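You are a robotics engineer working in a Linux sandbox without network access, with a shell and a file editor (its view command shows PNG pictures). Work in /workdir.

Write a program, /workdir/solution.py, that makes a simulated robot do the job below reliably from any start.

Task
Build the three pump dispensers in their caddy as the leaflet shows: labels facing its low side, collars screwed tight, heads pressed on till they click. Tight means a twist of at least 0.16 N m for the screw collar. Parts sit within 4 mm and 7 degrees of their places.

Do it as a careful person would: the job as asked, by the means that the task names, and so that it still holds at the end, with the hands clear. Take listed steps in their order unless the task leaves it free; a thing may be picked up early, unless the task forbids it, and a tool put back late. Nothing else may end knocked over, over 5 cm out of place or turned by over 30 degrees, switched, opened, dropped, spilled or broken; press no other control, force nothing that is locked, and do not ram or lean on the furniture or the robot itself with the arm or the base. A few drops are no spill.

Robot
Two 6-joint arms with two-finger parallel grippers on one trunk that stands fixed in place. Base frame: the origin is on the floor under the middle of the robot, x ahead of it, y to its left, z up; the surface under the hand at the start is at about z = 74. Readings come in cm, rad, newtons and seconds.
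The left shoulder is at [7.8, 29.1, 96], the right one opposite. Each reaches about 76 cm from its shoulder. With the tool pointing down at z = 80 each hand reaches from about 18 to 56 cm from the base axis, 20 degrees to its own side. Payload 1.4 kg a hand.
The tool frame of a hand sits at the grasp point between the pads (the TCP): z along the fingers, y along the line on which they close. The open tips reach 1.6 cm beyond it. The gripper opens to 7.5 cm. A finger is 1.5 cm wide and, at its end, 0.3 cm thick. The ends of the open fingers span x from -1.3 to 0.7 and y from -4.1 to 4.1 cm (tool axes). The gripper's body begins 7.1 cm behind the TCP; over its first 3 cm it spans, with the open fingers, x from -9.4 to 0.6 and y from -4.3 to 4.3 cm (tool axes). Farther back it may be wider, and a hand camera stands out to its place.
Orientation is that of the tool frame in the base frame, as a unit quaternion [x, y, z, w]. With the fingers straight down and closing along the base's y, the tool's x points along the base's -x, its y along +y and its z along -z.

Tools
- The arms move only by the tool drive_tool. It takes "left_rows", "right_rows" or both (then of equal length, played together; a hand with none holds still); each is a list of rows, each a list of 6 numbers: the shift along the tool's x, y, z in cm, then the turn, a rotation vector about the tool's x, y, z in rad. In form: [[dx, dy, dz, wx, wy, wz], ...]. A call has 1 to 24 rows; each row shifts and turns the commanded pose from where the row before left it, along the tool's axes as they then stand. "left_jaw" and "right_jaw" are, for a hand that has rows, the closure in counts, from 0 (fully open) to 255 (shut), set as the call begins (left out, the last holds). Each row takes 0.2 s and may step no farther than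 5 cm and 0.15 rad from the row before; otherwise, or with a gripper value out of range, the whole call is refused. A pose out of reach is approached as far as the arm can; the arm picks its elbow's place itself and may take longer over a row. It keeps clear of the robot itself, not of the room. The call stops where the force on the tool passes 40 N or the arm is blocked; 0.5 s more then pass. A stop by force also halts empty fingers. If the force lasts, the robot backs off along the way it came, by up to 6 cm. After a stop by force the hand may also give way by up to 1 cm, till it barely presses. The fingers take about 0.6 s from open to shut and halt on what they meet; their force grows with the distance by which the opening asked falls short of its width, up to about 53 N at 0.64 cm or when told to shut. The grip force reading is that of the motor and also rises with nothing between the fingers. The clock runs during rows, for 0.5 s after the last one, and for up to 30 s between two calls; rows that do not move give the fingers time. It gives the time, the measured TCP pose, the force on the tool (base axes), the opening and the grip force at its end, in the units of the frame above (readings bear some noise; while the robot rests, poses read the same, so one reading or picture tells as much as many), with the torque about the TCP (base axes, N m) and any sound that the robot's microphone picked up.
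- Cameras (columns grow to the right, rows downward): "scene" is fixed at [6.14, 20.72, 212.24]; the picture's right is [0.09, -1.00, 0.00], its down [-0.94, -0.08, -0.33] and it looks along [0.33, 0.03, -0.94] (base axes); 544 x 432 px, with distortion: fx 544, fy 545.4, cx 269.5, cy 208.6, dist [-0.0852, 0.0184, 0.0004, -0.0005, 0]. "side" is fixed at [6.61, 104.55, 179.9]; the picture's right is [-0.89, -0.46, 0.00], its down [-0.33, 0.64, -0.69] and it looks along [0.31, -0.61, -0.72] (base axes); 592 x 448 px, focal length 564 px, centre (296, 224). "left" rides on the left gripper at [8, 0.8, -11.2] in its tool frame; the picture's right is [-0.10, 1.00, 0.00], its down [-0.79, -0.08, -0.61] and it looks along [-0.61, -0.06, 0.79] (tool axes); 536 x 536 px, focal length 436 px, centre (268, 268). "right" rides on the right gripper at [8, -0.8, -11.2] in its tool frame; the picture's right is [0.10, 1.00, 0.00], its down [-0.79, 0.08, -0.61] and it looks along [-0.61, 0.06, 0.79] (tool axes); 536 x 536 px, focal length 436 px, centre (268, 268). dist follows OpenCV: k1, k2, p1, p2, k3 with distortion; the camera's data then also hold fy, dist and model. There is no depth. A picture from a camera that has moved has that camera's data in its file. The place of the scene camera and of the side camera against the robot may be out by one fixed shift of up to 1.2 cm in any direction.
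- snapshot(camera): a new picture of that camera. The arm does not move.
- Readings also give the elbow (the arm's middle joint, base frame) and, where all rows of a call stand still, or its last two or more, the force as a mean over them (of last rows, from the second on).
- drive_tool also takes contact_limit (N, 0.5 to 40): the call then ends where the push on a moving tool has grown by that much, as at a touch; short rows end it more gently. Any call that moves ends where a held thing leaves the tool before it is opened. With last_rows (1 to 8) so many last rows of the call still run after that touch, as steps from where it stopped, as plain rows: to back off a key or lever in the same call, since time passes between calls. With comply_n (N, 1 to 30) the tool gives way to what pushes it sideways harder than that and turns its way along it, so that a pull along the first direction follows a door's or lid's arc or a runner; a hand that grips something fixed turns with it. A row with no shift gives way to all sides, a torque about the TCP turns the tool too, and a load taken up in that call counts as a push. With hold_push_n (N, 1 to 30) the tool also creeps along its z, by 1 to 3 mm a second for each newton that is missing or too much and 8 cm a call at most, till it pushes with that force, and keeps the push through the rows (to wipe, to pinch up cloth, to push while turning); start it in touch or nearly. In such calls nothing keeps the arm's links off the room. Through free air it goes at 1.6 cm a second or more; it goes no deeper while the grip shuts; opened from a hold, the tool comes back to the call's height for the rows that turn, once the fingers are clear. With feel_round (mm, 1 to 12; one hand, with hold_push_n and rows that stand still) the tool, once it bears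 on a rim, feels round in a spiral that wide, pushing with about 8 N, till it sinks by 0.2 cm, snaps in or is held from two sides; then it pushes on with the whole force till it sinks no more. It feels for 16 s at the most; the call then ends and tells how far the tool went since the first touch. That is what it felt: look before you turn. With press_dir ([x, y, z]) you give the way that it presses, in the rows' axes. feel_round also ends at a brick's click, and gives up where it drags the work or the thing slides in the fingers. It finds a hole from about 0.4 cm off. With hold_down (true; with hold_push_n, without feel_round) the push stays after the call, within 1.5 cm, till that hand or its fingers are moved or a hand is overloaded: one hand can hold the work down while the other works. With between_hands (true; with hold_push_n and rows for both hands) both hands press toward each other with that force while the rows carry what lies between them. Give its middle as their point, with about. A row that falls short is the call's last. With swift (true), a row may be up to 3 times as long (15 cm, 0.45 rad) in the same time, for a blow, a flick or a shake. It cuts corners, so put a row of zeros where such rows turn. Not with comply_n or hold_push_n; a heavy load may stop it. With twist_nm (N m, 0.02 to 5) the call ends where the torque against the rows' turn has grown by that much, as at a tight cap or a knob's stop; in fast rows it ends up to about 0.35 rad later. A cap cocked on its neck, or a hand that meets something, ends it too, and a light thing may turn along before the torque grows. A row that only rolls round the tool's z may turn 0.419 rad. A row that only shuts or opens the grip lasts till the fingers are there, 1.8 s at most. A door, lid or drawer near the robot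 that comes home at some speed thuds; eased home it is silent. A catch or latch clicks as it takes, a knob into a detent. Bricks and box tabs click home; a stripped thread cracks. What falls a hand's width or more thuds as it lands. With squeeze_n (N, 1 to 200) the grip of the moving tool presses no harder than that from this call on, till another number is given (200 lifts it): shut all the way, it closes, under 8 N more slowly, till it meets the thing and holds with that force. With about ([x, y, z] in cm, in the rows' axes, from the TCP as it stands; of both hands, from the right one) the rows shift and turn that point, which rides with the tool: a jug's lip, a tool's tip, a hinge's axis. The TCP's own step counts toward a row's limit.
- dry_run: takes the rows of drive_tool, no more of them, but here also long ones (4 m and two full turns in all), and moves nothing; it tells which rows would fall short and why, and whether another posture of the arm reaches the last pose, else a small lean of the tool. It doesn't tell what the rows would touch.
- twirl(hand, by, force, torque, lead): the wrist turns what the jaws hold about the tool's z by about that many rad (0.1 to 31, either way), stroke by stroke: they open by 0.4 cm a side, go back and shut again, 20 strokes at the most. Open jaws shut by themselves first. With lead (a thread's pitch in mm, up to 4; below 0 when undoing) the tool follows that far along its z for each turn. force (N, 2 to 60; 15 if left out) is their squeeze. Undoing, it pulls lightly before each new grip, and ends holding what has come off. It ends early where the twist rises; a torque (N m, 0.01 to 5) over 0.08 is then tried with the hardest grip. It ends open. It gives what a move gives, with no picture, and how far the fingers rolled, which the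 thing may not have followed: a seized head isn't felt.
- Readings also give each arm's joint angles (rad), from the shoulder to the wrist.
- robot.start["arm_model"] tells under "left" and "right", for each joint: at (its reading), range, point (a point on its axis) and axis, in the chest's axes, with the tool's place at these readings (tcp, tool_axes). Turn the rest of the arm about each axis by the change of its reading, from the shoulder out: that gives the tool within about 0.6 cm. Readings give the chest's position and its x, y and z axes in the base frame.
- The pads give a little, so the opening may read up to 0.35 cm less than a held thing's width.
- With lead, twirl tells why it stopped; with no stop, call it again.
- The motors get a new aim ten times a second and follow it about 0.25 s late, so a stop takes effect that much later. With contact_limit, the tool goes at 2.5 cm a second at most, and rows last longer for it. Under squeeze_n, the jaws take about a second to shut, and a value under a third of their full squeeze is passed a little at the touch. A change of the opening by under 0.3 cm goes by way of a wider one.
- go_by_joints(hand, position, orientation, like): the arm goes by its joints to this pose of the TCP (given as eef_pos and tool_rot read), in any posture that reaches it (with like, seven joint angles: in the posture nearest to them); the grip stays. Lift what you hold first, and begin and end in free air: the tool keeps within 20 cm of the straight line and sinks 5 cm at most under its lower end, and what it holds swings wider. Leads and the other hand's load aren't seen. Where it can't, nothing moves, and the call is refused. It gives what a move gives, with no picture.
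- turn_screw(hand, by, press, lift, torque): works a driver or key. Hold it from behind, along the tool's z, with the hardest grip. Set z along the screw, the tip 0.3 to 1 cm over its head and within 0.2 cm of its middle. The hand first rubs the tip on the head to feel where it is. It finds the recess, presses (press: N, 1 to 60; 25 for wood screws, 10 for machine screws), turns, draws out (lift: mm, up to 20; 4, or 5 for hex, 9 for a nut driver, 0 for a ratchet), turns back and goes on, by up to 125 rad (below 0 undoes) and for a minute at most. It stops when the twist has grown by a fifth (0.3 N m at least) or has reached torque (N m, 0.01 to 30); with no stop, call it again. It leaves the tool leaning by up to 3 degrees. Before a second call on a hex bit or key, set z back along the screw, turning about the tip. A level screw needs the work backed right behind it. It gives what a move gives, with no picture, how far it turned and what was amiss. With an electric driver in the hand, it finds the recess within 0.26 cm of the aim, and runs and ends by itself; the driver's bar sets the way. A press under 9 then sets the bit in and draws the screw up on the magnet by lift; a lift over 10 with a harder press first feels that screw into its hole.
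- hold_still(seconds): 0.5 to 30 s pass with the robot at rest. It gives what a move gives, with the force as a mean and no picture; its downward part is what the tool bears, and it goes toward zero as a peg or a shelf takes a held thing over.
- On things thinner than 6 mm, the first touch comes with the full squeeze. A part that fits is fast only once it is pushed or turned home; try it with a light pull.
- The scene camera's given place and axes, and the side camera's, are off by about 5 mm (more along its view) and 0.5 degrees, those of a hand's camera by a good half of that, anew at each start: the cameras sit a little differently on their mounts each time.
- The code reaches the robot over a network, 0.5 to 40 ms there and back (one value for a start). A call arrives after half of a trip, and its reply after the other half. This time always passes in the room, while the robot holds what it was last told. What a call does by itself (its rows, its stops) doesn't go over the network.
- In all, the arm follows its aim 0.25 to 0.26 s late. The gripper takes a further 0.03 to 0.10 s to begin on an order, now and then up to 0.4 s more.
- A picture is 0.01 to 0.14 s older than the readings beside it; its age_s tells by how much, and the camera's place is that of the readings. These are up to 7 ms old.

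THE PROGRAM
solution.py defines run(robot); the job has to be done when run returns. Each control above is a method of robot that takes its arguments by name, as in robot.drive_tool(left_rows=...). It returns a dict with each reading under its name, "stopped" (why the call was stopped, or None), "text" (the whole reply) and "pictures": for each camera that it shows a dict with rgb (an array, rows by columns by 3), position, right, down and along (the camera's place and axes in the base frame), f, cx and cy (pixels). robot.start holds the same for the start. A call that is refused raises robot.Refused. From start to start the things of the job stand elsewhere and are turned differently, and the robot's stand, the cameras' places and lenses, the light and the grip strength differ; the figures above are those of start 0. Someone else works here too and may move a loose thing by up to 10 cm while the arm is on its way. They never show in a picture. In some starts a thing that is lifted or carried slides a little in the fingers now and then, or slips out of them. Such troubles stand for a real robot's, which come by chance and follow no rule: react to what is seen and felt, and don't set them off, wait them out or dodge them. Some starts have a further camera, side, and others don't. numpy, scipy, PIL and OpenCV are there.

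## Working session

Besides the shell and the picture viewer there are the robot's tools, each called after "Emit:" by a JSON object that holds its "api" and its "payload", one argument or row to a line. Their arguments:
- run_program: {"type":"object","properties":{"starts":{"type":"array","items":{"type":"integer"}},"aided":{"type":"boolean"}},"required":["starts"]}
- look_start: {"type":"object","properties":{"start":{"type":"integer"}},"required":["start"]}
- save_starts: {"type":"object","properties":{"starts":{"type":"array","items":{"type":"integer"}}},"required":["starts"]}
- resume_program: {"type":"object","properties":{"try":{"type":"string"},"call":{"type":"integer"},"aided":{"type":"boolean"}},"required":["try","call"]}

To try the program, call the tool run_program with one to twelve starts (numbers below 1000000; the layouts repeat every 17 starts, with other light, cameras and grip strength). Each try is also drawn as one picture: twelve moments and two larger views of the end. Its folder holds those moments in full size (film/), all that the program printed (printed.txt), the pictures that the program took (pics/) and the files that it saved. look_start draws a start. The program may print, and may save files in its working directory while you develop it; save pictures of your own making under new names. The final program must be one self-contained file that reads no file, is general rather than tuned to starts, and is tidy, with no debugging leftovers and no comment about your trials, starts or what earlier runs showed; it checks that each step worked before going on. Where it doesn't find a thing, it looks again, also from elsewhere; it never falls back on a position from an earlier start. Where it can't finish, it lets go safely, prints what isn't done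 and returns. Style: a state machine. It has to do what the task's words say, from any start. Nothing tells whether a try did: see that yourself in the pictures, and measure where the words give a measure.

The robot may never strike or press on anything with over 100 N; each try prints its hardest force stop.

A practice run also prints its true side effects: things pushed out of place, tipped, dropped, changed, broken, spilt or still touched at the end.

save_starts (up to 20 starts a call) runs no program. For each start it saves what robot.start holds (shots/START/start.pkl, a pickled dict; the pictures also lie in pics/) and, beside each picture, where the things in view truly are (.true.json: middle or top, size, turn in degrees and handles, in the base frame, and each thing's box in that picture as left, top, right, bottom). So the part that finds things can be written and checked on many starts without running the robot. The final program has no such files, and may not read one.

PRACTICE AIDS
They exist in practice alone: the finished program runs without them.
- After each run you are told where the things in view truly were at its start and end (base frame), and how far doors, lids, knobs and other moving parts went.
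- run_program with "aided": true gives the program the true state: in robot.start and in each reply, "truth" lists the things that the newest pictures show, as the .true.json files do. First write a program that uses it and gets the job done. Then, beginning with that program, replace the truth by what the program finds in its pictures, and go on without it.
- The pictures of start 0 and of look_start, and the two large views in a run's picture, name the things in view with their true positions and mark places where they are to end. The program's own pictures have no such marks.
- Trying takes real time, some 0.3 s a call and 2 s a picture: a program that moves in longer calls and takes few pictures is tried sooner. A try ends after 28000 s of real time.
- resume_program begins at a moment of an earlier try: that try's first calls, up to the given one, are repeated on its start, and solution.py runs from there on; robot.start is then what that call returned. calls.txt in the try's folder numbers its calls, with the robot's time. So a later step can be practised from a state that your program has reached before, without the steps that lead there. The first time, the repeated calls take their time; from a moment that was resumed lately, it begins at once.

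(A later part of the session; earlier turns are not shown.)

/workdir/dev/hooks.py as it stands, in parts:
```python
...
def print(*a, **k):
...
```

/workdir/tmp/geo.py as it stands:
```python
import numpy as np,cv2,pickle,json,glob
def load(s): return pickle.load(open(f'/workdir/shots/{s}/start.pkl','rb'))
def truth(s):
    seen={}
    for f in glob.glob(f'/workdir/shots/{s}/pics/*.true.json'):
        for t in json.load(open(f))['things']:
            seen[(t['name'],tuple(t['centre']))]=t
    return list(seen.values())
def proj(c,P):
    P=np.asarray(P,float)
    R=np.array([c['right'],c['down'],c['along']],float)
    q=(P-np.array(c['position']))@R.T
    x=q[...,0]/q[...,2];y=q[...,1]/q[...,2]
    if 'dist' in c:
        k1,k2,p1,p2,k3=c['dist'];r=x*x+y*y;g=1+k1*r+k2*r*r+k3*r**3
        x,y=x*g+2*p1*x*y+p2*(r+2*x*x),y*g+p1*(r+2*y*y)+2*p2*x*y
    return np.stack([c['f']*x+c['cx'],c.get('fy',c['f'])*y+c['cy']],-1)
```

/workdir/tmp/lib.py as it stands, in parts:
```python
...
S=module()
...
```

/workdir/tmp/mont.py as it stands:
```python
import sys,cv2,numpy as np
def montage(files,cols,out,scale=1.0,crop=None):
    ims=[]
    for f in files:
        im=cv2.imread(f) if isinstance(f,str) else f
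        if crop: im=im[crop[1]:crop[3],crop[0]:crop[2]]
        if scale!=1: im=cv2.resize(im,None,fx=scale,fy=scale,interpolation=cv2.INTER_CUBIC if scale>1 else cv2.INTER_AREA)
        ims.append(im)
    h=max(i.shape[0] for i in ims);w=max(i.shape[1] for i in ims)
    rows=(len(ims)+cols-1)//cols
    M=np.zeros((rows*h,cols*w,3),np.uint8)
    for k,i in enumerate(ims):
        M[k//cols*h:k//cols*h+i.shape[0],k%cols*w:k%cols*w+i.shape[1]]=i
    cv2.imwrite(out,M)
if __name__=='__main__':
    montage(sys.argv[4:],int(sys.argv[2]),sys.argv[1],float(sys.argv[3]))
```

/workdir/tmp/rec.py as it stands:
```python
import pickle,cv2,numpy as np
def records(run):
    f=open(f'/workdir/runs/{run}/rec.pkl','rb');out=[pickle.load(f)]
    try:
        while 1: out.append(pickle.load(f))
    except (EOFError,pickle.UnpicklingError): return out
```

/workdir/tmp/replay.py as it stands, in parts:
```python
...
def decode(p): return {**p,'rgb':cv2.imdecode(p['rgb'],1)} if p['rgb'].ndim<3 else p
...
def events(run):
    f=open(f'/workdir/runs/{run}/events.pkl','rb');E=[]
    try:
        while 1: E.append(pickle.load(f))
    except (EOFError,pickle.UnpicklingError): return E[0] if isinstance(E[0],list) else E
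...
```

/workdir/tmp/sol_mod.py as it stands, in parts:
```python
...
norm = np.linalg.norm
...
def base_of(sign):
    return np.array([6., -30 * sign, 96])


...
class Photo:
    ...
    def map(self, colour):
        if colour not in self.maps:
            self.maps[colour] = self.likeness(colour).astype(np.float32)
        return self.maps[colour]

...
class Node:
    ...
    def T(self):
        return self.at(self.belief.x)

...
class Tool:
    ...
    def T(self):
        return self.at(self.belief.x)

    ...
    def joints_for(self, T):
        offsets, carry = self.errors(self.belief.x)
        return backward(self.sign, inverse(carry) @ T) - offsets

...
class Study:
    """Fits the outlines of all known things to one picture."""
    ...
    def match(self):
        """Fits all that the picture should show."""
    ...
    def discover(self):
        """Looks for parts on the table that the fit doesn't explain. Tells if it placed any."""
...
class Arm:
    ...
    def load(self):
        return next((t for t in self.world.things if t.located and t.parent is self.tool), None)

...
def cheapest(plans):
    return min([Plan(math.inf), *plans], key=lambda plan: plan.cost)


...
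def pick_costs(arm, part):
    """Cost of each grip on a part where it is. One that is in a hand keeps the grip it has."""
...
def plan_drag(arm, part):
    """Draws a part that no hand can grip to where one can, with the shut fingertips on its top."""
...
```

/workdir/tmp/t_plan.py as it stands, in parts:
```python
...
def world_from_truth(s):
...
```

```bash
cd /workdir; cat tmp/L.sh; cat tmp/ed.py; tmp/L.sh 014_start0 700 835 230 | cut -c1-230 | head -150
```

```text
#!/bin/bash
# L.sh run from to
awk -v a=$2 -v b=$3 '{n=substr($1,2)+0} /^\[/{on=(n>=a&&n<=b)} on' /workdir/runs/$1/log.txt | sed -E 's/ [0-9]+s\]/]/; s/  +/ /g; s/\[ /[/g' | cut -c1-${4:-190}
import glob
def rep(old,new,count=1):
    hits=[f for f in sorted(glob.glob('/workdir/src/*.py')) if old in open(f).read()]
    assert len(hits)==1,(len(hits),old)
    s=open(hits[0]).read();assert count==0 or s.count(old)==count,(s.count(old),old)
    open(hits[0],'w').write(s.replace(old,new))
def between(a,b,new):
    hits=[f for f in sorted(glob.glob('/workdir/src/*.py')) if a in open(f).read()]
    assert len(hits)==1,(len(hits),a)
    s=open(hits[0]).read();assert s.count(a)==1,(s.count(a),a);i=s.index(a);j=len(s) if b is None else s.index(b,i+len(a))
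    open(hits[0],'w').write(s[:i]+new+s[j:])
[700] jaws (0, 35) 3.07 31.0
[702] st F [-1.1, 0.2, -2.2] M [0.0, -0.07, 0.04] lag [-3 -14 -5 8 5 -26] open 3.07 off 0.15 -0.22 turned 5.28
[702] == swing_back collar of the brown bottle 
[704] jaws (4.78,) 4.78 0.0
[706] look left 0.7s fin0.97 fin0.99 gre0.57 blu0.84 cad0.97 col0.99 pum1.00
[706] collar true [48.6 34.2 87.5] yaw 71.0 tilt 0 err [0.58 -0.14 0.06] dyaw 0.0 lean 0.2 Q0.99/0.83 
[706] brown true [48.6 34.2 81.3] yaw -86.0 tilt 0 err [0.72 -0.23 0.01] dyaw 4.2 lean 0.2
[706] settle 0 calls err 0.75 [0.05 -0.1 -0.04]
[707] jaws (0, 35) 3.05 31.2
[709] st F [-1.3, -0.3, 0.0] M [0.0, -0.02, 0.05] lag [-5 -18 -3 3 2 -21] open 3.05 off 0.15 -0.34 turned 7.95
[709] == swing_back collar of the brown bottle 
[711] jaws (4.78,) 4.79 0.1
[713] look left 0.7s fin1.00 fin1.00 gre0.59 blu0.82 cad0.99 col0.93 pum1.00
[713] collar true [48.6 34.2 87.4] yaw -78.0 tilt 0 err [0.54 -0.09 0.04] dyaw 0.0 lean 0.2 Q0.93/0.83 
[713] brown true [48.6 34.2 81.3] yaw -86.0 tilt 0 err [0.67 -0.18 0.01] dyaw 4.3 lean 0.2
[714] settle 1 calls err 0.35 [-0.04 0.02 -0.02]
[715] jaws (0, 35) 3.09 31.3
[716] st F [0.5, 0.2, 4.3] M [0.03, -0.07, 0.02] lag [-6 23 37 -3 -8 -30] open 3.09 off 0.14 -0.47 turned 10.56
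[717] st F [-0.2, -0.3, 14.7] M [0.14, -0.11, 0.09] lag [-5 72 69 -4 -14 -26] open 3.08 off 0.14 -0.52 turned 11.71
[718] st F [-1.9, -1.1, 15.2] M [0.18, -0.11, 0.07] lag [-6 75 71 -4 -17 -25] open 3.08 off 0.14 -0.53 turned 11.85
[719] st F [0.0, -2.1, 16.9] M [0.17, -0.1, 0.06] lag [-7 75 69 -2 -21 -24] open 3.08 off 0.14 -0.54 turned 11.99
[720] st F [-1.0, -0.9, 17.5] M [0.16, -0.13, 0.03] lag [-4 75 69 -3 -22 -22] open 3.08 off 0.14 -0.54 turned 12.14
[721] st F [-0.4, -0.5, 17.4] M [0.1, -0.15, 0.05] lag [-6 74 69 -2 -21 -26] open 3.08 off 0.14 -0.55 turned 12.27
[722] st F [-0.5, -1.5, 17.4] M [0.14, -0.15, 0.04] lag [-4 74 69 -2 -24 -26] open 3.08 off 0.14 -0.56 turned 12.41
[723] st F [-1.9, -0.7, 17.3] M [0.08, -0.1, 0.06] lag [-7 74 69 -1 -25 -29] open 3.08 off 0.14 -0.56 turned 12.55
[724] st F [-0.1, -1.3, 17.0] M [0.11, -0.12, 0.15] lag [-7 74 69 -1 -27 -32] open 3.08 off 0.14 -0.56 turned 12.69
[725] st F [-0.8, -1.9, 16.6] M [0.14, -0.2, 0.21] lag [-11 74 71 -1 -28 -38] open 3.08 off 0.14 -0.56 turned 12.83
[726] st F [-0.7, -2.0, 17.2] M [0.1, -0.16, 0.3] lag [-4 74 71 -1 -26 -40] open 3.08 off 0.14 -0.56 turned 12.87
[727] st F [-0.8, -0.7, 16.5] M [0.1, -0.18, 0.35] lag [-5 74 70 1 -24 -49] open 3.08 off 0.14 -0.56 turned 12.92
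[727] == square collar of the brown bottle ('left', array([0.17, 1.05, -1.57]))
[729] look left 0.9s fin0.98 fin1.00 cad1.00 bro0.66 rac1.00 col1.00 col0.90 hea0.96 pum0.97 pum0.91 pum1.00
[729] collar true [48.7 34.3 87.3] yaw 144.0 tilt 0 err [0.46 -0.18 0.02] dyaw 0.0 lean 0.4 Q0.90/0.42 
[729] brown true [48.7 34.2 81.3] yaw -87.0 tilt 0 err [0.52 -0.22 0.01] dyaw 1.6 lean 0.4
[729] == enter collar of the brown bottle 
[733] settle 4 calls err 1.54 [-0.01 0.01 -0.1 ]
[734] look left 0.9s cad0.96 bro0.76 col1.00 col0.90 hea0.93 pum1.00
[734] brown true [48.7 34.3 81.5] yaw -78.0 tilt 0 err [0.54 -0.13 0.03] dyaw 1.0 lean 1.7 Q0.76/0.44 inhand [0.24 -0.2 -0.04] [1.2 1.2 -0. ]
[734] caddy true [48.6 34.2 77.1] yaw -79.0 tilt 0 err [0.61 -0.13 0.03] dyaw 0.3 lean 0.0
[741] settle 7 calls err 6.34 [-0.31 0.1 0.27]
[742] st F [-0.4, -1.0, 0.2] M [0.11, 0.09, -0.03] lag [-12 13 11 -39 -23 5] open 3.08 off 0.16 0.06 turned 12.96
[742] == release collar of the brown bottle 
[744] jaws (4.68,) 4.68 0.1
[746] look left 1.5s fin1.00 fin1.00 blu0.85 cad0.91 bro0.68 rac0.98 col0.91 hea0.97 pum1.00
[746] brown true [48.7 34.1 81.3] yaw -79.0 tilt 0 err [0.51 -0.11 -0.01] dyaw -0.0 lean 1.7 Q0.68/0.53 
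[746] caddy true [48.6 34.2 77.1] yaw -79.0 tilt 0 err [0.59 -0.13 0.03] dyaw 0.3 lean 0.0
[746] == verify collar of the brown bottle 
[746] == choose collar of the brown bottle 
[747] look scene 0.3s 
[748] look side 0.3s 
[748] == approach collar of the blue bottle right cost 4.84 tilt 54 [74.02 -4.64 73.99] RELAY [71.26 -13.2 73.99] 
[751] jaws (0,) 0.01 40.2
[755] look right 0.2s col0.91
[755] collar true [73.3 -4.6 75.1] yaw 174.0 tilt 0 err [0.71 -0.06 -0.01] dyaw -0.0 lean 0.1 Q0.91/1.00 
[755] == drag collar of the blue bottle 
[759] settle 3 calls err 4.11 [-0.21 -0.12 -1.21]
[760] look right 0.2s col0.98
[760] collar true [73.3 -4.6 75.1] yaw 174.0 tilt 0 err [0.75 -0.03 -0.01] dyaw 0.0 lean 0.1 Q0.98/0.85 
[764] settle 3 calls err 6.69 [0.38 0.15 1.83]
[765] look right 1.2s MISS collar
[765] collar true [73.3 -4.6 75.1] yaw 174.0 tilt 0 err [0.75 -0.03 -0.01] dyaw 0.0 lean 0.1 Q-1.00/1.00 
[766] st F [3.6, 1.3, 0.8] M [0.06, -0.02, -0.02] lag [-13 -25 32 16 13 -4] open 0.01 off 9.01 0.00 
[768] look right 0.2s rac0.85 col0.38
[768] collar true [71.1 -10.1 75.6] yaw 127.0 tilt 90 err [0.83 -0.37 -0.51] dyaw 0.0 lean 0.1 Q0.38/1.00 
[768] == choose collar of the blue bottle 
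[769] look scene 0.4s 
[770] look side 0.3s 
[770] == approach collar of the blue bottle right cost 3.15 tilt 50 [71.95 -10.46 73.99] RELAY [70.42 -15.22 73.99] 
[771] jaws (0,) 0.01 40.4
[773] STAND from [71.95 -10.46 73.99] collar true [71.1 -10.1 75.6] yaw 127.0 tilt 90 err [0.65 -0.11 -0.01] dyaw -0.0 lean 90.0
[773] look right 1.7s col0.75
[773] collar true [71.1 -10.1 75.6] yaw 127.0 tilt 90 err [0.71 -0.03 -0.03] dyaw 0.0 lean 90.6 Q0.75/1.00 
[773] == drag collar of the blue bottle 
[773] PRINT collar of the blue bottle: a pose is out of reach of the right arm
[773] collar true [71.1 -10.1 75.6] yaw 127.0 tilt 90 err [0.71 -0.03 -0.03] dyaw 0.0 lean 90.6
[773] == recover collar of the blue bottle 
[775] jaws (4.78,) 4.73 0.0
[775] PRINT collar of the blue bottle: a pose is out of reach of the right arm
[775] collar true [71.1 -10.1 75.6] yaw 127.0 tilt 90 err [0.71 -0.03 -0.03] dyaw 0.0 lean 90.6
[775] == recover collar of the blue bottle 
[775] == choose collar of the blue bottle 
[776] look scene 0.5s 
[777] look side 0.4s 
[777] == approach collar of the blue bottle right cost 2.95 tilt -132 [70.85 -10.94 75.56] RELAY [67.58 -14.72 75.56] 
[778] jaws (0,) 0.01 41.4
[781] look right 0.1s col0.85
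[781] collar true [71.1 -10.1 75.6] yaw 127.0 tilt 90 err [0.6 -0.15 -0.04] dyaw 0.0 lean 90.0 Q0.85/1.00 
[781] == drag collar of the blue bottle 
[783] settle 1 calls err 0.65 [0.05 -0.16 -0.15]
[784] look right 0.1s col0.72
[784] collar true [71.1 -10.1 75.6] yaw 127.0 tilt 90 err [0.62 -0.15 -0.04] dyaw -0.0 lean 90.0 Q0.72/0.84 
[785] settle 0 calls err 0.62 [-0.04 -0.01 0.16]
[786] look right 0.1s col0.69
[786] collar true [71.1 -10.1 75.6] yaw 127.0 tilt 90 err [0.63 -0.15 -0.04] dyaw 0.0 lean 90.2 Q0.69/0.72 
[787] st F [3.4, 1.2, -0.4] M [0.0, 0.0, 0.02] lag [-7 -32 26 -4 -4 -7] open 0.01 off 5.02 -0.01 
[789] look right 0.1s MISS collar
[789] collar true [59.9 5.3 75.6] yaw 130.0 tilt 90 err [6.85 -19.2 -0.04] dyaw -0.0 lean 90.2 Q-1.00/0.89 
[789] == choose collar of the blue bottle 
[790] look scene 0.6s 
[791] STAND from [65.89 -14.59 75.56] collar true [59.9 5.3 75.6] yaw 130.0 tilt 90 err [0.64 -0.16 -0.01] dyaw 0.0 lean 90.0
[791] look side 1.9s 
[791] == approach collar of the blue bottle left cost 5.45 tilt -95 [61.37 5.88 75.59] RELAY [66.08 17.99 75.59] 
[794] jaws (0,) 0.0 40.5
[797] look left 0.1s rac0.99
[797] collar true [59.9 5.3 75.6] yaw 130.0 tilt 90 err [0.65 -0.15 -0.04] dyaw -0.0 lean 91.4 Q-1.00/-1.00 
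[797] == drag collar of the blue bottle 
[800] settle 2 calls err 0.55 [0.06 0.19 0.03]
[801] look left 0.1s rac0.99
[801] collar true [59.9 5.3 75.6] yaw 130.0 tilt 90 err [0.65 -0.15 -0.04] dyaw 0.0 lean 91.4 Q-1.00/-1.00 
[802] settle 0 calls err 0.93 [-0.08 0.05 -0.21]
[803] look left 0.1s rac1.00
[803] collar true [60. 5.3 75.6] yaw 130.0 tilt 90 err [0.55 -0.15 -0.04] dyaw 0.0 lean 91.4 Q-1.00/-1.00 
[804] st F [-4.3, -1.2, 0.9] M [-0.03, 0.0, 0.02] lag [-13 21 -1 -2 -19 -12] open 0.0 off 13.00 -0.00 
[806] look left 0.6s MISS collar
[806] collar true [61.8 7.3 75.1] yaw 141.0 tilt 0 err [2.3 10.19 0.46] dyaw 0.0 lean 91.4 Q-1.00/1.00 
[806] == choose collar of the blue bottle 
[807] STAND from [64.92 18.23 75.59] collar true [61.8 7.3 75.1] yaw 141.0 tilt 0 err [0.55 -0.11 -0. ] dyaw 0.0 lean 0.0
[807] look scene 1.7s 
[808] look side 0.3s 
[808] == approach collar of the blue bottle left cost 1.81 tilt -22 [62.34 7.17 74. ] RELAY [62.19 12.17 74. ] 
[809] jaws (0,) 0.0 40.8
[811] look left 0.2s col0.99
[811] collar true [61.8 7.3 75.1] yaw 141.0 tilt 0 err [0.51 -0.12 0. ] dyaw 0.0 lean 0.0 Q0.99/0.94 
[811] == drag collar of the blue bottle 
[815] settle 3 calls err 1.18 [0. -0.23 0.3 ]
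[816] look left 0.1s col0.74
[816] collar true [61.8 7.3 75.1] yaw 141.0 tilt 0 err [0.5 -0.11 0. ] dyaw -0.0 lean 0.0 Q0.74/0.80 
[818] settle 1 calls err 0.99 [0.12 0.09 -0.04]
[819] look left 0.1s col0.76
[819] collar true [61.8 7.3 75.1] yaw 141.0 tilt 0 err [0.5 -0.11 0. ] dyaw -0.0 lean 0.0 Q0.76/0.81 
[820] st F [2.7, -0.5, -0.1] M [-0.02, 0.03, 0.0] lag [-15 -42 37 -24 1 -13] open 0.0 off 4.98 0.00 
[822] STAND from [61.04 12.4 74. ] collar true [60.2 9.5 75.6] yaw -169.0 tilt 90 err [0.55 -0.06 -0.01] dyaw 0.0 lean 90.0
[822] look left 2.3s col0.86
[822] collar true [60.2 9.5 75.6] yaw -169.0 tilt 90 err [0.52 -0.04 0.01] dyaw -0.0 lean 89.3 Q0.86/1.00 
[822] == choose collar of the blue bottle 
[823] look scene 0.4s 
[824] look side 0.3s 
[824] == approach collar of the blue bottle left cost 3.95 tilt 60 [60.89 8.29 75.6 ] 
[825] jaws (5.58,) 5.56 0.0
[827] look left 0.2s fin1.00 fin0.99 rac1.00 col0.80
[827] collar true [60.2 9.5 75.6] yaw -169.0 tilt 90 err [0.52 -0.11 0.02] dyaw -0.0 lean 88.3 Q0.80/1.00 
[827] == grasp collar of the blue bottle 
[828] settle 0 calls err 0.77 [-0.02 -0.19 0.12]
[829] look left 2.5s fin1.00 fin1.00 rac0.43 MISS collar
[829] collar true [60.2 9.5 75.6] yaw -169.0 tilt 90 err [0.53 -0.1 0.02] dyaw 0.0 lean 88.3 Q-1.00/1.00 
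[829] PRINT collar of the blue bottle: the collar is no longer where it was
[829] collar true [60.2 9.5 75.6] yaw -169.0 tilt 90 err [0.53 -0.1 0.02] dyaw 0.0 lean 88.3
[829] == recover collar of the blue bottle 
[831] jaws (5.56,) 5.56 0.2
[832] == choose collar of the blue bottle 
[833] look scene 0.4s 
```

```bash
cd /workdir; grep -n "== \(align\|enter\|press\|release\|verify\) head" runs/014_start1/log.txt | head -20; awk '/== enter head/{f=1} f{print; n++} n>32{exit}' runs/014_start1/log.txt | cut -c1-200
```

```text
909:[812 2403s] == align head of the green bottle 
919:[818 2428s] == enter head of the green bottle 
927:[832 2480s] == press head of the green bottle 
932:[835 2499s] == release head of the green bottle 
937:[839 2509s] == verify head of the green bottle 
953:[855 2540s] == align head of the brown bottle 
963:[862 2569s] == enter head of the brown bottle 
971:[876 2622s] == press head of the brown bottle 
976:[879 2640s] == release head of the brown bottle 
981:[883 2649s] == verify head of the brown bottle 
997:[900 2680s] == align head of the blue bottle 
1007:[907 2709s] == enter head of the blue bottle 
1015:[920 2757s] == press head of the blue bottle 
1020:[923 2778s] == release head of the blue bottle 
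1025:[927 2787s] == verify head of the blue bottle 
[818 2428s] == enter head of the green bottle 
[822 2444s]   settle 4 calls err 2.04 [-0.03 -0.   -0.09]
[823 2446s] look left 0.4s gre0.59 rac0.97 col0.94 hea1.00 hea0.97 pum0.91
[823 2446s]       head true [45.6 30.4 93.2] yaw 174.0 tilt 0 err [0.12 0.55 0.07] dyaw 1.2 lean 0.2 Q1.00/0.76 inhand [0.14 0.01 0.04] [ 0.2 -0.3 -0.1]
[823 2446s]       green true [45.4 28.9 81.3] yaw 176.0 tilt 0 err [ 0.12  0.51 -0.02] dyaw 1.0 lean 0.1
[830 2472s]   settle 7 calls err 2.10 [-0.05  0.02 -0.07]
[831 2476s]   st  F [-1.3, -0.2, 0.3] M [-0.07, 0.02, 0.05] lag [-14  19   7  -7  -2 -19] open 2.36 off 0.07 1.13 
[832 2480s]   st  F [1.0, -1.0, 1.8] M [-0.01, 0.03, -0.01] lag [-14  23   5  -7  -2 -19] open 2.36 off 0.10 1.08 
[832 2480s] == press head of the green bottle 
[833 2487s]   st  F [1.1, -0.3, 5.2] M [0.0, -0.01, 0.0] lag [-7 37 30 23 10 -5] open 2.36 off 0.20 0.72 
[834 2493s]   st  F [0.6, 0.1, 9.5] M [-0.02, -0.03, 0.02] lag [ -7  56  48  36  17 -26] open 2.36 off 0.18 0.49 
[835 2499s] TEXT None ['heard: snap']
[835 2499s]   st  F [1.5, -1.0, 16.6] M [-0.01, 0.0, 0.02] lag [ -7  83  50  61  22 -23] open 2.36 off 0.14 0.00 
[835 2499s] == release head of the green bottle 
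[837 2505s]   jaws (3.96,) 3.93 0.0
[839 2509s] look left 0.5s fin0.96 fin1.00 gre0.64 rac0.99 col0.98 hea1.00 hea0.97 pum0.94
[839 2509s]       head true [45.4 30.4 91.8] yaw 177.0 tilt 0 err [ 0.16  0.57 -0.06] dyaw 0.4 lean 0.5 Q1.00/0.86 
[839 2509s]       green true [45.3 28.9 81.3] yaw 176.0 tilt 0 err [ 0.22  0.52 -0.02] dyaw 1.0 lean 0.1
[839 2509s] == verify head of the green bottle 
[839 2509s] == choose head of the green bottle 
[840 2512s] look scene 0.2s 
[841 2514s] look side 0.3s 
[841 2515s] == approach head of the brown bottle left cost 0.74 tilt 20 [ 25.73 -18.82  74.  ]  
[842 2517s]   jaws (4.8,) 4.83 0.1
[844 2523s] look left 0.2s fin0.97 fin0.96 hea0.97 hea0.67
[844 2523s]       head true [ 25.3 -17.8  75.1] yaw -175.0 tilt 0 err [0.27 0.52 0.  ] dyaw 0.3 lean 0.0 Q0.67/1.00 
[844 2523s] == grasp head of the brown bottle 
[847 2527s]   settle 2 calls err 3.15 [-0.2   0.68 -0.75]
[848 2529s] look left 0.2s fin0.99 fin1.00 hea1.00 hea0.70
[848 2529s]       head true [ 25.3 -17.8  75.1] yaw -175.0 tilt 0 err [0.27 0.53 0.  ] dyaw 0.4 lean 0.0 Q0.70/1.00 
[852 2534s]   settle 3 calls err 1.12 [-0.04  0.07 -0.06]
[853 2536s]   jaws (0, 45) 2.34 43.0
[855 2540s] look left 0.1s hea0.98
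```

```bash
cd /workdir; export OMP_NUM_THREADS=1 OPENBLAS_NUM_THREADS=1; cat tmp/t_plan.py; cat tmp/lib.py; cat > tmp/t_calls.py <<'E'
import sys,pickle; sys.path.insert(0,'/workdir/tmp')
from lib import *
import numpy as np
np.set_printoptions(precision=3,suppress=True,linewidth=200)
run,a,b,side=sys.argv[1],int(sys.argv[2]),int(sys.argv[3]),sys.argv[4]
f=open('/workdir/runs/%s/rec.pkl'%run,'rb'); pickle.load(f); n=0
ev=open('/workdir/runs/%s/events.pkl'%run,'rb'); lags={}
try:
    while 1:
        e=pickle.load(ev)
        if e[2]=='update' and e[3]==side: lags[e[0]]=e[5]
except EOFError: pass
try:
    while 1:
        name,k,r=pickle.load(f); n+=1
        if a<=n<=b and name!='snapshot':
            print(n,name,len(k.get(side+'_rows',[])),r[side+'_eef_pos'],np.delete(r[side+'_joint angles'],2),'lag',lags.get(n),r[side+'_force'])
        if n>b: break
except EOFError: pass
E
python tmp/t_calls.py 014_start0 751 767 right
```

```text
from lib import *
from geo import load,truth
def world_from_truth(s):
    st=load(s);b=S.Builder(types.SimpleNamespace(start=st));w=b.world
    for n in ('scene','side'):
        if n in st['pictures']: w.look(n,st['pictures'][n],seek=True)
    for t in w.things:
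        if t.kind not in('rack','leaflet','pump'):t.located=False
    pumps=[p for k,p,yaw in true_poses(truth(s)) if k=='pump']
    if len(pumps)==3:
        for t in w.all('pump'):t.located=False
        w.stand(w.one('rack'),S.standing((*np.mean(pumps,0)[:2],74),np.pi/2))
    for k,p,yaw in true_poses(truth(s)):
        if k=='pump':continue
        t=next((t for t in w.all(k) if not t.located),None)
        if t:t.put(None,S.standing((p[0],p[1],74),yaw),S.ON_TABLE*.1);w.footprints.append(p[:2])
    return b
def tilt(g): return math.degrees(math.atan2(-g[2,0],-g[2,2]))
if __name__=='__main__':
  for s in map(int,sys.argv[1:]):
    b=world_from_truth(s);w=b.world;o=[];t0=time.time()
    for job in b.jobs:
        b.job=job;txt=job.kind[:2]
        for _ in range(4):
            parts=b.loose_parts()
            if not parts:txt+=' none';break
            p=b.best_plan(parts)
            if not p.arm:txt+=' FAIL %s'%parts[0].p;break
            txt+=' %s%s%.1f/%.0f'%('' if p.place.anchor else 'drag' if p.place.entry==0 else 'relay',p.arm.side[0].upper(),p.cost,tilt(p.grip))
            p.part.put(p.place.anchor,p.place.local,S.ON_TABLE*.1)
            if p.place.anchor:
                p.part.fitted=True
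                if job.kind=='collar':
                    k=min((S.plan_strokes(a,p.part) for a in b.arms),key=lambda k:k.cost);txt+=' [%s %.0f %.1f]'%(k.arm.side[0],np.degrees(k.tilt),k.first-k.last)
                break
        o.append(txt)
    print(s,'%.0fs'%(time.time()-t0),' | '.join(o),flush=True)
import sys,glob,types,pickle,json,cv2,numpy as np,math,time
sys.path[:0]=['/workdir/tmp']
np.set_printoptions(precision=2,suppress=True,linewidth=200)
def module():
    src=''.join(open(f).read() for f in sorted(glob.glob('/workdir/src/p*.py')))
    open('/workdir/tmp/sol_mod.py','w').write(src)
    import sol_mod;return sol_mod
S=module()
KIND={'neck seal':'seal','screw collar':'collar','pump head':'head','caddy':'caddy','pump':'pump',**{c+' bottle':c for c in('green','brown','blue')}}
def true_poses(T):
    out=[]
    for t in T:
        if t['name'] not in KIND: continue
        k=KIND[t['name']];yaw=math.radians(t['yaw']);sh=S.SHAPES[k];p=np.array(t['centre'],float)-S.turn(2,yaw)@(0,-1.55 if k=='head' else 0,0)
        p[2]-={'seal':.64,'pump':-3.6,'caddy':3.1,'collar':1.1,'head':1.1}.get(k,6.1);out.append((k,p,yaw))
    return out
def compare(world,T):
    o=[];TP=true_poses(T)
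    for t in world.things:
        if t.kind in('rack','leaflet'):
            o.append('%s %s'%(t.kind,'%.0f,%.0f,%.0f'%(*t.p[:2],math.degrees(S.yaw_of(t.T))) if t.located else '--'));continue
        if not t.located:o.append(t.kind+' --');continue
        k,p,yaw=min([a for a in TP if a[0]==t.kind],key=lambda a:np.linalg.norm(a[1]-t.p))
        o.append('%s%s %.1f%s'%(t.kind[:4],'?'*int(t.doubted),np.linalg.norm(p-t.p),'/%.0f'%math.degrees(S.wrap(S.yaw_of(t.T)-yaw,t.shape.period)) if t.shape.period else ''))
    return ' | '.join(o)
def overlay(world,name,pic,k=1.5):
    st=S.Study(world,name,pic);im=cv2.resize(pic['rgb'][:,:,::-1].copy(),None,fx=k,fy=k,interpolation=cv2.INTER_CUBIC);v=st.view
    tool=st.camera.parent
    for s in st.sight([t for t in world.things if t.located]+(list(tool.fingers.values()) if tool else [])):
        u=v.project(S.apply(s.thing.T,s.points));e,c=st.photo.edges(s.thing.shape.colour,u,s.normals,2.5)
        for a,ee,cc in zip(u,e,c): cv2.circle(im,tuple(np.round((a+.5)*k-.5).astype(int).tolist()),1,(0,255,0) if cc>.3 and abs(ee)<1.2 else (0,0,255),-1 if k>1.6 else 0)
    return im
751 drive_tool 2 [-9.95, -56.53, 111.35] [-2.105 -0.065  1.384  1.288  1.581 -0.009] lag [-0.001 -0.002  0.    -0.003  0.001 -0.001] [0.7, 0.1, -0.7]
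752 drive_tool 24 [45.54, -69.45, 98.09] [-0.78   0.609  1.169  0.625  1.445 -0.557] lag [ 0.003  0.022 -0.029 -0.018 -0.009 -0.016] [-1.4, 2.3, -0.3]
753 drive_tool 24 [70.91, -9.44, 81.79] [ 0.304  1.159  0.981  0.086  1.34  -1.009] lag [ 0.003  0.028 -0.026 -0.025 -0.008 -0.018] [-3.0, -0.3, 0.9]
754 drive_tool 2 [70.45, -6.44, 81.45] [ 0.347  1.18   0.969  0.054  1.339 -1.035] lag [ 0.001  0.028 -0.021 -0.014 -0.011 -0.01 ] [-2.5, -0.9, 1.0]
756 drive_tool 4 [72.54, -5.65, 77.01] [ 0.351  1.506  0.442  0.302  1.349 -1.009] lag [ 0.003 -0.007  0.026 -0.009  0.012  0.011] [-2.1, -0.8, 1.1]
757 drive_tool 3 [72.57, -5.73, 76.97] [ 0.351  1.518  0.419  0.316  1.358 -1.002] lag [ 0.003 -0.045  0.049 -0.023  0.009  0.011] [2.2, 2.1, -0.3]
758 drive_tool 3 [72.47, -5.7, 76.96] [ 0.351  1.52   0.412  0.328  1.354 -1.005] lag [ 0.003 -0.049  0.056  0.006 -0.008 -0.013] [1.6, 1.4, 0.3]
759 drive_tool 3 [72.49, -5.7, 76.95] [ 0.351  1.529  0.393  0.34   1.353 -1.007] lag [ 0.003 -0.059  0.075 -0.006 -0.009 -0.011] [1.7, 1.0, -1.3]
761 drive_tool 2 [73.07, -5.45, 77.89] [ 0.351  1.553  0.326  0.351  1.353 -1.009] lag [ 0.004  0.034 -0.032  0.01  -0.009 -0.011] [-1.2, -0.4, 0.9]
762 drive_tool 3 [73.53, -5.18, 78.57] [ 0.353  1.562  0.304  0.337  1.347 -1.018] lag [ 0.002  0.027 -0.01   0.024 -0.01  -0.009] [-1.0, -0.8, 1.0]
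763 drive_tool 3 [72.15, -5.78, 74.18] [ 0.353  1.625  0.291  0.363  1.354 -1.005] lag [ 0.002 -0.023  0.003  0.007  0.012  0.009] [0.9, 0.6, -1.0]
764 drive_tool 3 [73.28, -5.47, 78.59] [ 0.353  1.553  0.304  0.361  1.363 -0.984] lag [ 0.002 -0.004 -0.01   0.009  0.011  0.011] [-0.9, -0.7, -0.2]
766 drive_tool 23 [68.89, -13.42, 74.73] [ 0.229  1.204  1.14  -0.035  1.232 -1.086] lag [-0.013 -0.025  0.032  0.016  0.013 -0.004] [3.6, 1.3, 0.8]
767 drive_tool 5 [67.0, -15.39, 79.18] [ 0.202  1.005  1.368 -0.086  1.216 -1.1  ] lag [-0.005 -0.033  0.02   0.007 -0.013 -0.015] [2.2, 0.7, -0.2]
```

```bash
cd /workdir; export OMP_NUM_THREADS=1 OPENBLAS_NUM_THREADS=1; cat > tmp/t_far2.py <<'E'
from t_plan import *
for s in map(int,sys.argv[1:]):
    b=world_from_truth(s);w=b.world
    for t in w.things:
        if not t.located or t.kind in('rack','leaflet','caddy'):continue
        c=[S.pick_costs(a,t).min() for a in b.arms]
        d=[np.linalg.norm((t.p-S.base_of(a.tool.sign))[:2]) for a in b.arms]
        if min(c)>2.5:
            txt=''
            if np.isinf(min(c)):
                p=S.cheapest(S.plan_drag(a,t) for a in b.arms)
                txt='drag FAIL' if not p.arm else 'drag %s %.1f q %s to %s'%(p.arm.side,p.cost,p.arm.tool.joints_for(t.T@p.grip),p.place.T[:2,3]-t.p[:2])
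            print(s,t.kind,t.p[:2],'dist',np.round(d,1),'cost',np.round(c,1),txt,flush=True)
E
(python tmp/t_far2.py 0 1 2 3 4 5 6 7 8 > tmp/o1.txt 2>&1 &  python tmp/t_far2.py 9 10 11 12 13 14 15 16 > tmp/o2.txt 2>&1; wait); cat tmp/o1.txt tmp/o2.txt
```

```text
0 collar [73.3 -4.6] dist [75.7 71.9] cost [inf inf] drag right 4.6 q [0.29 1.46 0.6  0.28 1.51 1.87] to [-2.77 -8.56]
6 seal [39.6 92.9] dist [ 71.3 127.4] cost [inf inf] drag left 4.4 q [-1.12  1.49  0.49  0.43  1.67  1.84] to [-8.98 -0.53]
14 head [ 75.67 -10.62] dist [80.7 72.3] cost [inf inf] drag right 4.5 q [0.22 1.52 0.47 0.35 1.59 1.77] to [ -4.   -12.37]
15 head [57.28 14.  ] dist [53.7 67.6] cost [inf inf] drag left 4.2 q [0.17 1.07 1.1  0.61 1.19 0.11] to [4.61 1.95]
16 collar [67.5 -1.6] dist [69.1 67.7] cost [inf inf] drag right 4.6 q [0.26 1.5  0.49 0.54 1.12 1.89] to [-2.77 -8.56]
```

```bash
cd /workdir; export OMP_NUM_THREADS=1; ls runs/014_start0/o08[23]*; python tmp/mont.py tmp/m.png 3 0.9 runs/014_start0/o0760_right.jpg runs/014_start0/o0816_left.jpg runs/014_start0/o0819_left.jpg runs/014_start0/o0822_left.jpg runs/014_start0/o0827_left.jpg runs/014_start0/o0829_left.jpg
```

```text
runs/014_start0/o0822_left.jpg
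runs/014_start0/o0823_scene.jpg
runs/014_start0/o0824_side.jpg
runs/014_start0/o0827_left.jpg
runs/014_start0/o0829_left.jpg
runs/014_start0/o0833_scene.jpg
runs/014_start0/o0834_side.jpg
runs/014_start0/o0837_left.jpg
runs/014_start0/o0839_left.jpg
```

View /workdir/tmp/m.png

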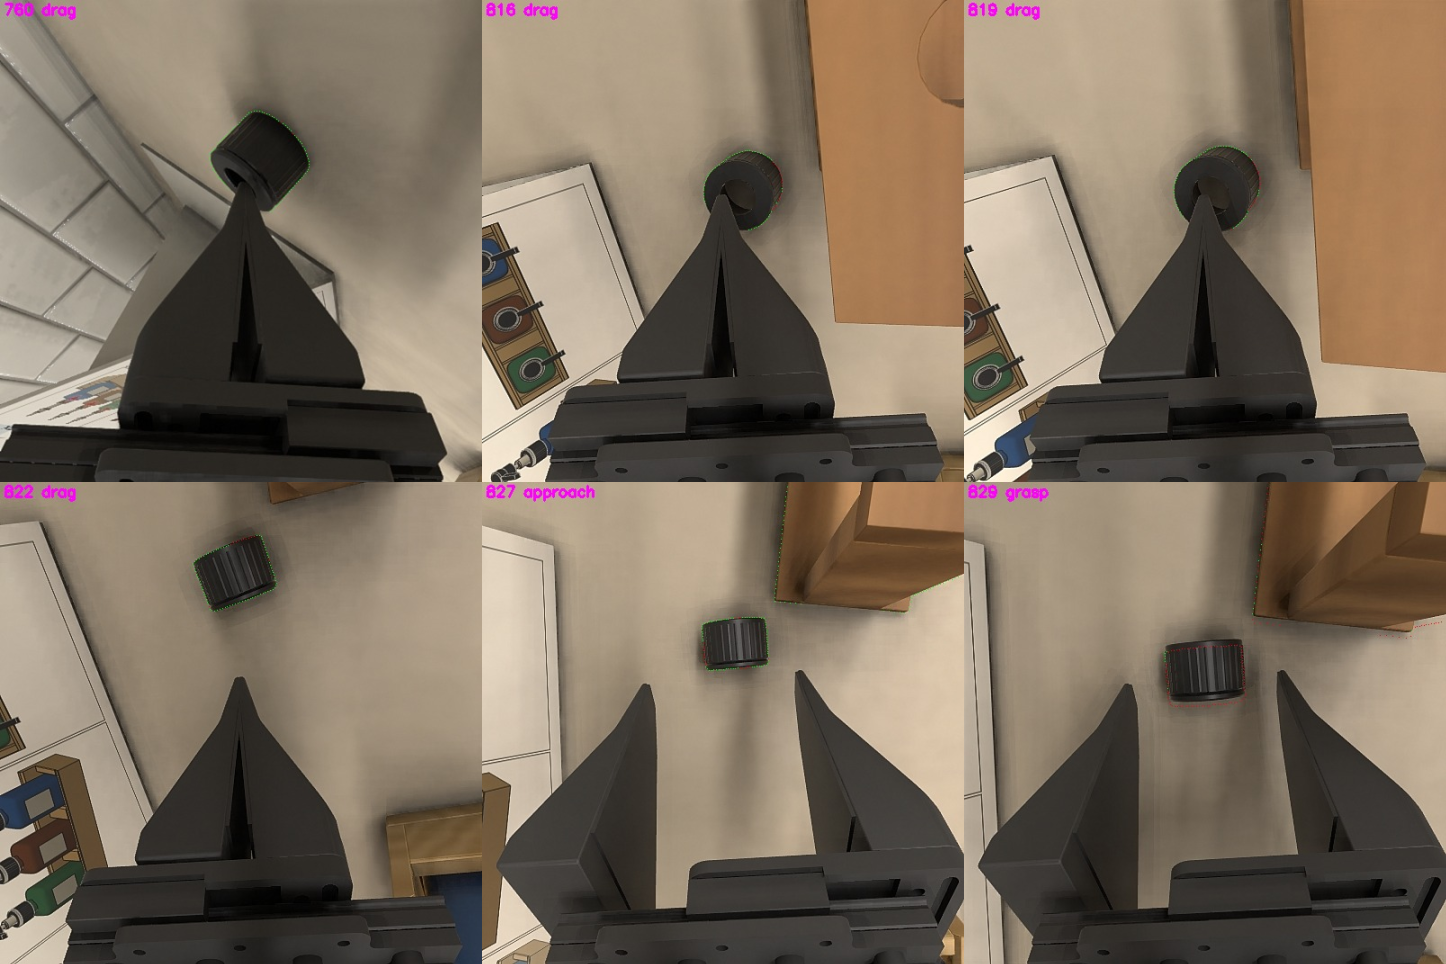

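```bash
cd /workdir; cat tmp/t_maps.py; echo ------; cat tmp/replay.py; echo -----; cat tmp/ck.py; ls runs/014_start0/c08*
```

```text
from replay import *
run=sys.argv[1];ns=[int(a) for a in sys.argv[2].split(',')];ims=[]
def hook(w,n,state,cam,pic,st,truth):
    if n in ns:
        p=st.photo
        m=np.dstack([p.map('blue'),p.map('green'),p.map('brown')])*255
        ims.append(np.hstack([np.clip(p.image[:,:,::-1]*170,0,255),m]).astype(np.uint8))
        for u,v in eval(sys.argv[3]) if len(sys.argv)>3 else (): print(n,u,v,p.light[v,u].round(2),p.red[v,u].round(3),p.yellow[v,u].round(3))
replay(run,max(ns),hook)
cv2.imwrite('/workdir/tmp/m.png',np.vstack(ims))
------
"""Runs the present perception over the events of a recorded run."""
from lib import *
from rec import records
class Robot:
    def __init__(s,start): s.start=start
def decode(p): return {**p,'rgb':cv2.imdecode(p['rgb'],1)} if p['rgb'].ndim<3 else p
MID={'seal':(0,0,.64),'pump':(0,0,-3.6),'caddy':(0,0,3.1),'collar':(0,0,1.1),'head':(0,-1.55,1.1)}
def err(t,truth):
    c=S.apply(t.T,MID.get(t.kind,(0,0,6.1)));o=[a for a in truth if KIND.get(a['name'])==t.kind]
    if not o: return np.full(3,np.nan)
    return c-min((np.array(a['centre'],float) for a in o),key=lambda p:np.linalg.norm(p-c))
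def events(run):
    f=open(f'/workdir/runs/{run}/events.pkl','rb');E=[]
    try:
        while 1: E.append(pickle.load(f))
    except (EOFError,pickle.UnpicklingError): return E[0] if isinstance(E[0],list) else E
def replay(run,upto=9999,hook=None,skip=None):
    R=records(run);E=events(run)
    w=S.World(Robot(R[0]));truth=R[0].get('truth')
    get=lambda i:None if i is None else w.tools[i] if isinstance(i,str) else w.things[i]
    for n,state,op,*a in E:
        if n>upto: break
        if op=='update': w.tools[a[0]].update(*a[1:])
        elif op=='look':
            n+=not a[1]
            if n>=len(R): break
            if skip and skip(n,state,a[0]): continue
            pic=R[0]['pictures'][a[0]] if a[1] else decode(R[n][2]['pictures'][a[0]])
            if n: truth=R[n][2].get('truth',truth)
            st=w.look(a[0],pic,a[2])
            if hook: hook(w,n,state,a[0],pic,st,truth)
        elif op=='lose': w.lose(get(a[0]))
        elif op=='loosen': get(a[0]).loosen(a[1])
        elif op=='attach':
            t=get(a[0]);t.attach(get(a[1]),a[2])
            if state=='release': t.anchor[2,3]=S.PARTS[t.kind].seat or S.CADDY_FLOOR;w.let_go=t
        elif op=='take': w.take(get(a[0]),get(a[1]),a[2])
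        elif op=='put':
            t,p,T,d,before,grip=get(a[0]),get(a[1]),*a[2:]
            if isinstance(p,S.Tool): w.take(t,p,grip)
            elif p is None: t.put(None,S.shift((t.p-before[:3,3])*(1,1,0))@T,d)
            else:
                e=S.inverse(p.T)@t.T
                t.put(p,T if p.kind!='caddy' else S.standing((e[0,3],e[1,3],T[2,3]),S.yaw_of(e)),d);t.fitted=True;w.let_go=None
    return w
-----
from lib import *
import gzip
class Called(Exception): pass
class Proxy:
    class Refused(Exception): pass
    def __getattr__(s,name):
        if name.startswith('__'): raise AttributeError(name)
        def call(**k): raise Called(name)
        return call
class U(pickle.Unpickler):
    def find_class(s,m,n): return Proxy if n=='Proxy' else getattr(S,n) if hasattr(S,n) and not m.startswith(('numpy','builtins','scipy')) else super().find_class(m,n)
def load(run,n): return U(gzip.open(sorted(glob.glob(f'/workdir/runs/{run}/c{n:04d}_*.pkl'))[-1])).load()
runs/014_start0/c0806_choose.pkl
runs/014_start0/c0808_approach.pkl
runs/014_start0/c0811_drag.pkl
runs/014_start0/c0822_choose.pkl
runs/014_start0/c0824_approach.pkl
runs/014_start0/c0829_recover.pkl
runs/014_start0/c0832_choose.pkl
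runs/014_start0/c0834_approach.pkl
runs/014_start0/c0848_align.pkl
runs/014_start0/c0854_thread.pkl
runs/014_start0/c0859_enter.pkl
runs/014_start0/c0866_recover.pkl
runs/014_start0/c0868_align.pkl
runs/014_start0/c0868_choose.pkl
runs/014_start0/c0874_thread.pkl
runs/014_start0/c0880_enter.pkl
runs/014_start0/c0892_recover.pkl
runs/014_start0/c0894_align.pkl
runs/014_start0/c0894_choose.pkl
```

```bash
cd /workdir; export OMP_NUM_THREADS=1 OPENBLAS_NUM_THREADS=1; cat > tmp/t_one.py <<'E'
"""t_one.py run checkpoint call: colour maps of one picture, with the belief of a checkpoint"""
import ck
from replay import *
run,c,n=sys.argv[1],int(sys.argv[2]),int(sys.argv[3])
b=ck.load(run,c);w=b.world;R=records(run);name=R[n][1]['camera'];pic=decode(R[n][2]['pictures'][name])
st=S.Study(w,name,pic);print(w.table_colours);st.match();print({t.kind:round(float(q),2) for t,q in st.qualities.items()})
p=st.photo
m=np.dstack([p.map(k) for k in (sys.argv[4:] or ['table','dark','rack'])])*255
cv2.imwrite('tmp/m.png',np.hstack([np.clip(p.image[:,:,::-1]*170,0,255),m]).astype(np.uint8))
E
python tmp/t_one.py 014_start0 829 829
```

```text
{'left': array([158. , 142.5, 121. ]), 'right': array([163., 149., 129.]), 'scene': array([188., 173., 145.]), 'side': array([206. , 190.5, 162. ])}
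{'finger': 1.0, 'rack': 0.43}
```

View /workdir/tmp/m.png

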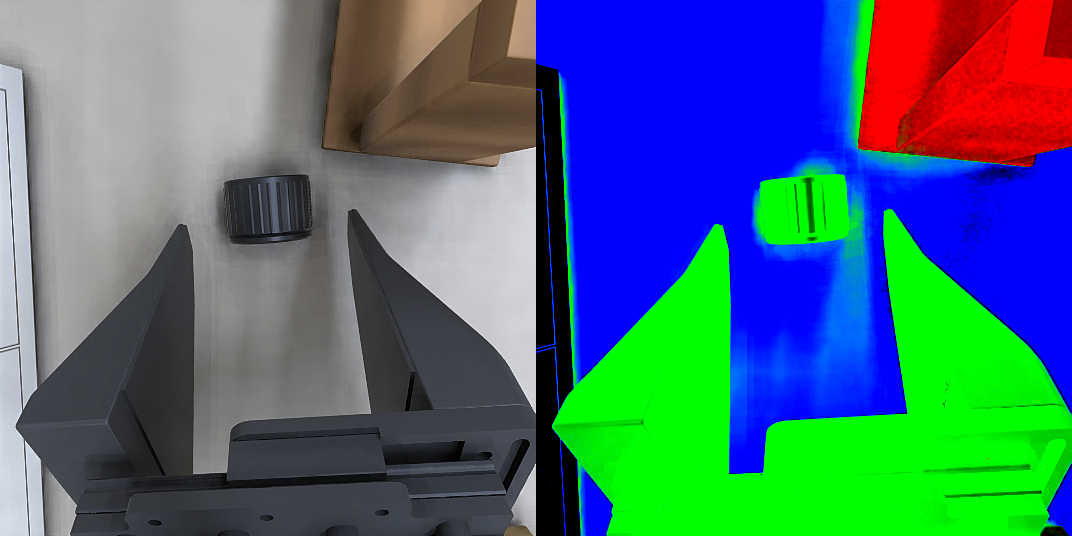

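```bash
cd /workdir; export OMP_NUM_THREADS=1 OPENBLAS_NUM_THREADS=1; for s in 0 1 3 13 7 8; do echo "== $s: looks $(grep -c ' look \(left\|right\)' runs/014_start$s/log.txt)"; grep ' look \(left\|right\).*MISS' runs/014_start$s/log.txt | cut -c1-170 | head -12; done
cat > tmp/t_d.py <<'E'
import ck
from replay import *
run,c,n=sys.argv[1],int(sys.argv[2]),int(sys.argv[3])
b=ck.load(run,c);w=b.world;R=records(run);name=R[n][1]['camera'];pic=decode(R[n][2]['pictures'][name])
f=S.Study.identify
def g(s,kinds,pixel,*a):
    r=f(s,kinds,pixel,*a);print(kinds,pixel,r[0],r[1],None if r[2] is None else r[2][:3,3]);return r
S.Study.identify=g
f2=S.Study.settle
def g2(s,*a):
    r=f2(s,*a);print('   settle',r[0],r[1][:3,3],r[1][2,2]);return r
S.Study.settle=g2
st=S.Study(w,name,pic);st.match();print(w.tumbled,st.discover())
t=w.tools[name];print(t.q,t.terms[3:],w.belief.x[t.drift]*1e3)
E
python tmp/t_d.py 014_start0 829 829; python tmp/t_calls.py 014_start0 825 832 left
```

```text
== 0: looks 206
[104 253s] look left 0.3s  MISS blue
[765 2095s] look right 1.2s  MISS collar
[789 2166s] look right 0.1s  MISS collar
[806 2221s] look left 0.6s  MISS collar
[829 2289s] look left 2.5s fin1.00 fin1.00 rac0.43 MISS collar
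== 1: looks 186
[9 47s] look left 1.2s fin0.97 fin0.99 sea0.95 sea0.96 cad0.84 bro0.81 rac0.96 col1.00 hea0.98 hea0.95 pum0.76 MISS pump vcad1.5 vbro1.5
[419 1069s] look right 0.3s bro0.82 pum0.84 MISS pump
== 3: looks 203
== 13: looks 190
[7 38s] look left 0.6s fin0.99 fin0.98 gre0.60 sea1.00 cad0.70 rac1.00 hea1.00 MISS pump MISS pump vgre0.0 vcad0.8
[116 283s] look left 2.7s blu0.92 cad0.67 col1.00 hea0.78 MISS pump vcad2.9
== 7: looks 92
[107 248s] look left 1.0s cad0.96 bro0.63 pum0.73 MISS blue vcad2.9
[109 258s] look left 1.8s gre0.72 cad0.95 bro0.73 rac0.88 col1.00 col1.00 hea0.82 hea1.00 pum0.81 MISS blue vgre3.0 vcad2.9
[111 265s] look left 1.8s gre0.74 cad0.95 bro0.71 rac0.95 col1.00 col1.00 hea0.82 hea1.00 pum0.73 MISS blue vgre3.0 vcad2.9
[130 317s] look left 1.7s gre0.74 cad0.92 bro0.71 rac0.95 col1.00 col1.00 hea0.81 hea1.00 pum0.72 MISS blue vgre3.0 vcad2.9
[132 324s] look left 1.2s gre0.74 cad0.95 bro0.71 rac0.96 col1.00 hea0.79 hea1.00 MISS blue vgre3.0 vcad2.9
[155 378s] look left 1.7s gre0.70 cad0.91 bro0.70 rac0.95 col1.00 col1.00 hea0.86 hea1.00 MISS blue vgre3.0 vcad2.9
[157 384s] look left 1.9s gre0.78 cad0.95 bro0.72 rac0.95 col1.00 hea0.81 hea1.00 pum0.72 MISS blue vgre3.0 vcad2.9
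[184 445s] look left 1.6s gre0.74 cad0.92 bro0.70 rac0.94 col1.00 col1.00 hea0.80 hea1.00 pum0.63 MISS blue vgre3.0 vcad2.9
[186 452s] look left 1.4s gre0.81 cad0.96 bro0.71 rac0.95 col1.00 col1.00 hea0.81 hea1.00 pum0.73 MISS blue vgre3.0 vcad2.9
[208 507s] look left 2.1s gre0.72 cad0.92 bro0.71 rac0.95 col1.00 col1.00 hea0.82 hea1.00 pum0.75 MISS blue vgre3.0 vcad2.9
[210 515s] look left 1.5s gre0.76 cad0.95 bro0.71 rac0.95 col1.00 hea0.83 hea1.00 pum0.77 MISS blue vgre3.0 vcad2.9
[238 596s] look left 2.9s gre0.74 cad0.74 bro0.68 rac0.98 col1.00 hea1.00 hea1.00 MISS blue MISS collar vgre3.0 vcad2.9
== 8: looks 98
   settle 0.1991293128542932 [61.03  9.21 74.  ] 1.0
   settle 0.48721792600344493 [60.51 10.22 75.59] 6.123233995736766e-17
   settle 0.4920734781294821 [60.94  8.07 75.59] 6.123233995736766e-17
   settle 0.2819963448893665 [61.43  9.31 74.  ] 1.0
   settle 0.2870262927076827 [61.45  9.31 74.  ] 1.0
('collar', 'head') [276.77 214.47] 0.4520734781294821 collar [60.94  8.07 75.59]
   settle 0.2561081568457177 [59.37  1.49 74.  ] 1.0
   settle 0.24249349310621426 [59.42  7.87 74.  ] 1.0
('collar', 'head') [335.15  91.5 ] 0.2561081568457177 head [59.37  1.49 74.  ]
('collar', 'head') [ 31.59 230.8 ] 0.0 None None
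   settle 0.0 [57.11 17.3  74.  ] 1.0
   settle 0.0 [60.09 18.22 74.  ] 1.0
('collar', 'head') [303.51 420.12] 0.0 None None
{'collar'} False
[0.14 1.2  0.93 0.81 1.09 1.96] [[ 0.   12.33  4.85  0.27  0.26 -0.  ]
 [ 0.    1.    1.    1.    1.   -0.02]
 [-0.35  1.   -0.91 -1.    0.91  0.8 ]] [ 1.29 -0.99 -1.1  -1.23 -1.94  1.35]
825 drive_tool 2 [59.33, 14.05, 81.42] [0.141 1.014 1.079 0.773 1.328 1.635] lag [-0.014 -0.038  0.029 -0.001 -0.016 -0.01 ] [2.4, 0.2, -1.1]
826 drive_tool 7 [60.14, 12.25, 81.98] [0.113 1.119 0.941 0.876 1.08  1.923] lag [-0.012  0.014 -0.004 -0.009 -0.02   0.012] [-3.9, -0.6, 0.8]
828 drive_tool 4 [59.86, 10.69, 78.21] [0.145 1.196 0.934 0.815 1.087 1.962] lag [-0.002  0.019 -0.009 -0.02   0.009  0.007] [-3.6, 0.6, -0.2]
830 drive_tool 1 [59.96, 10.71, 78.36] [0.143 1.196 0.93  0.817 1.086 1.962] lag [-0.006 -0.01   0.016 -0.012 -0.004 -0.003] [-2.7, -0.3, 0.6]
831 drive_tool 2 [59.97, 10.71, 78.38] [0.143 1.196 0.93  0.817 1.086 1.962] lag [-0.006 -0.01   0.016 -0.012 -0.004 -0.003] [-1.5, 0.4, -0.8]
832 drive_tool 5 [59.67, 12.04, 81.74] [0.12  1.131 0.915 0.922 1.089 1.929] lag [-0.013 -0.046  0.009 -0.006  0.009 -0.017] [0.4, -0.3, -1.3]
```

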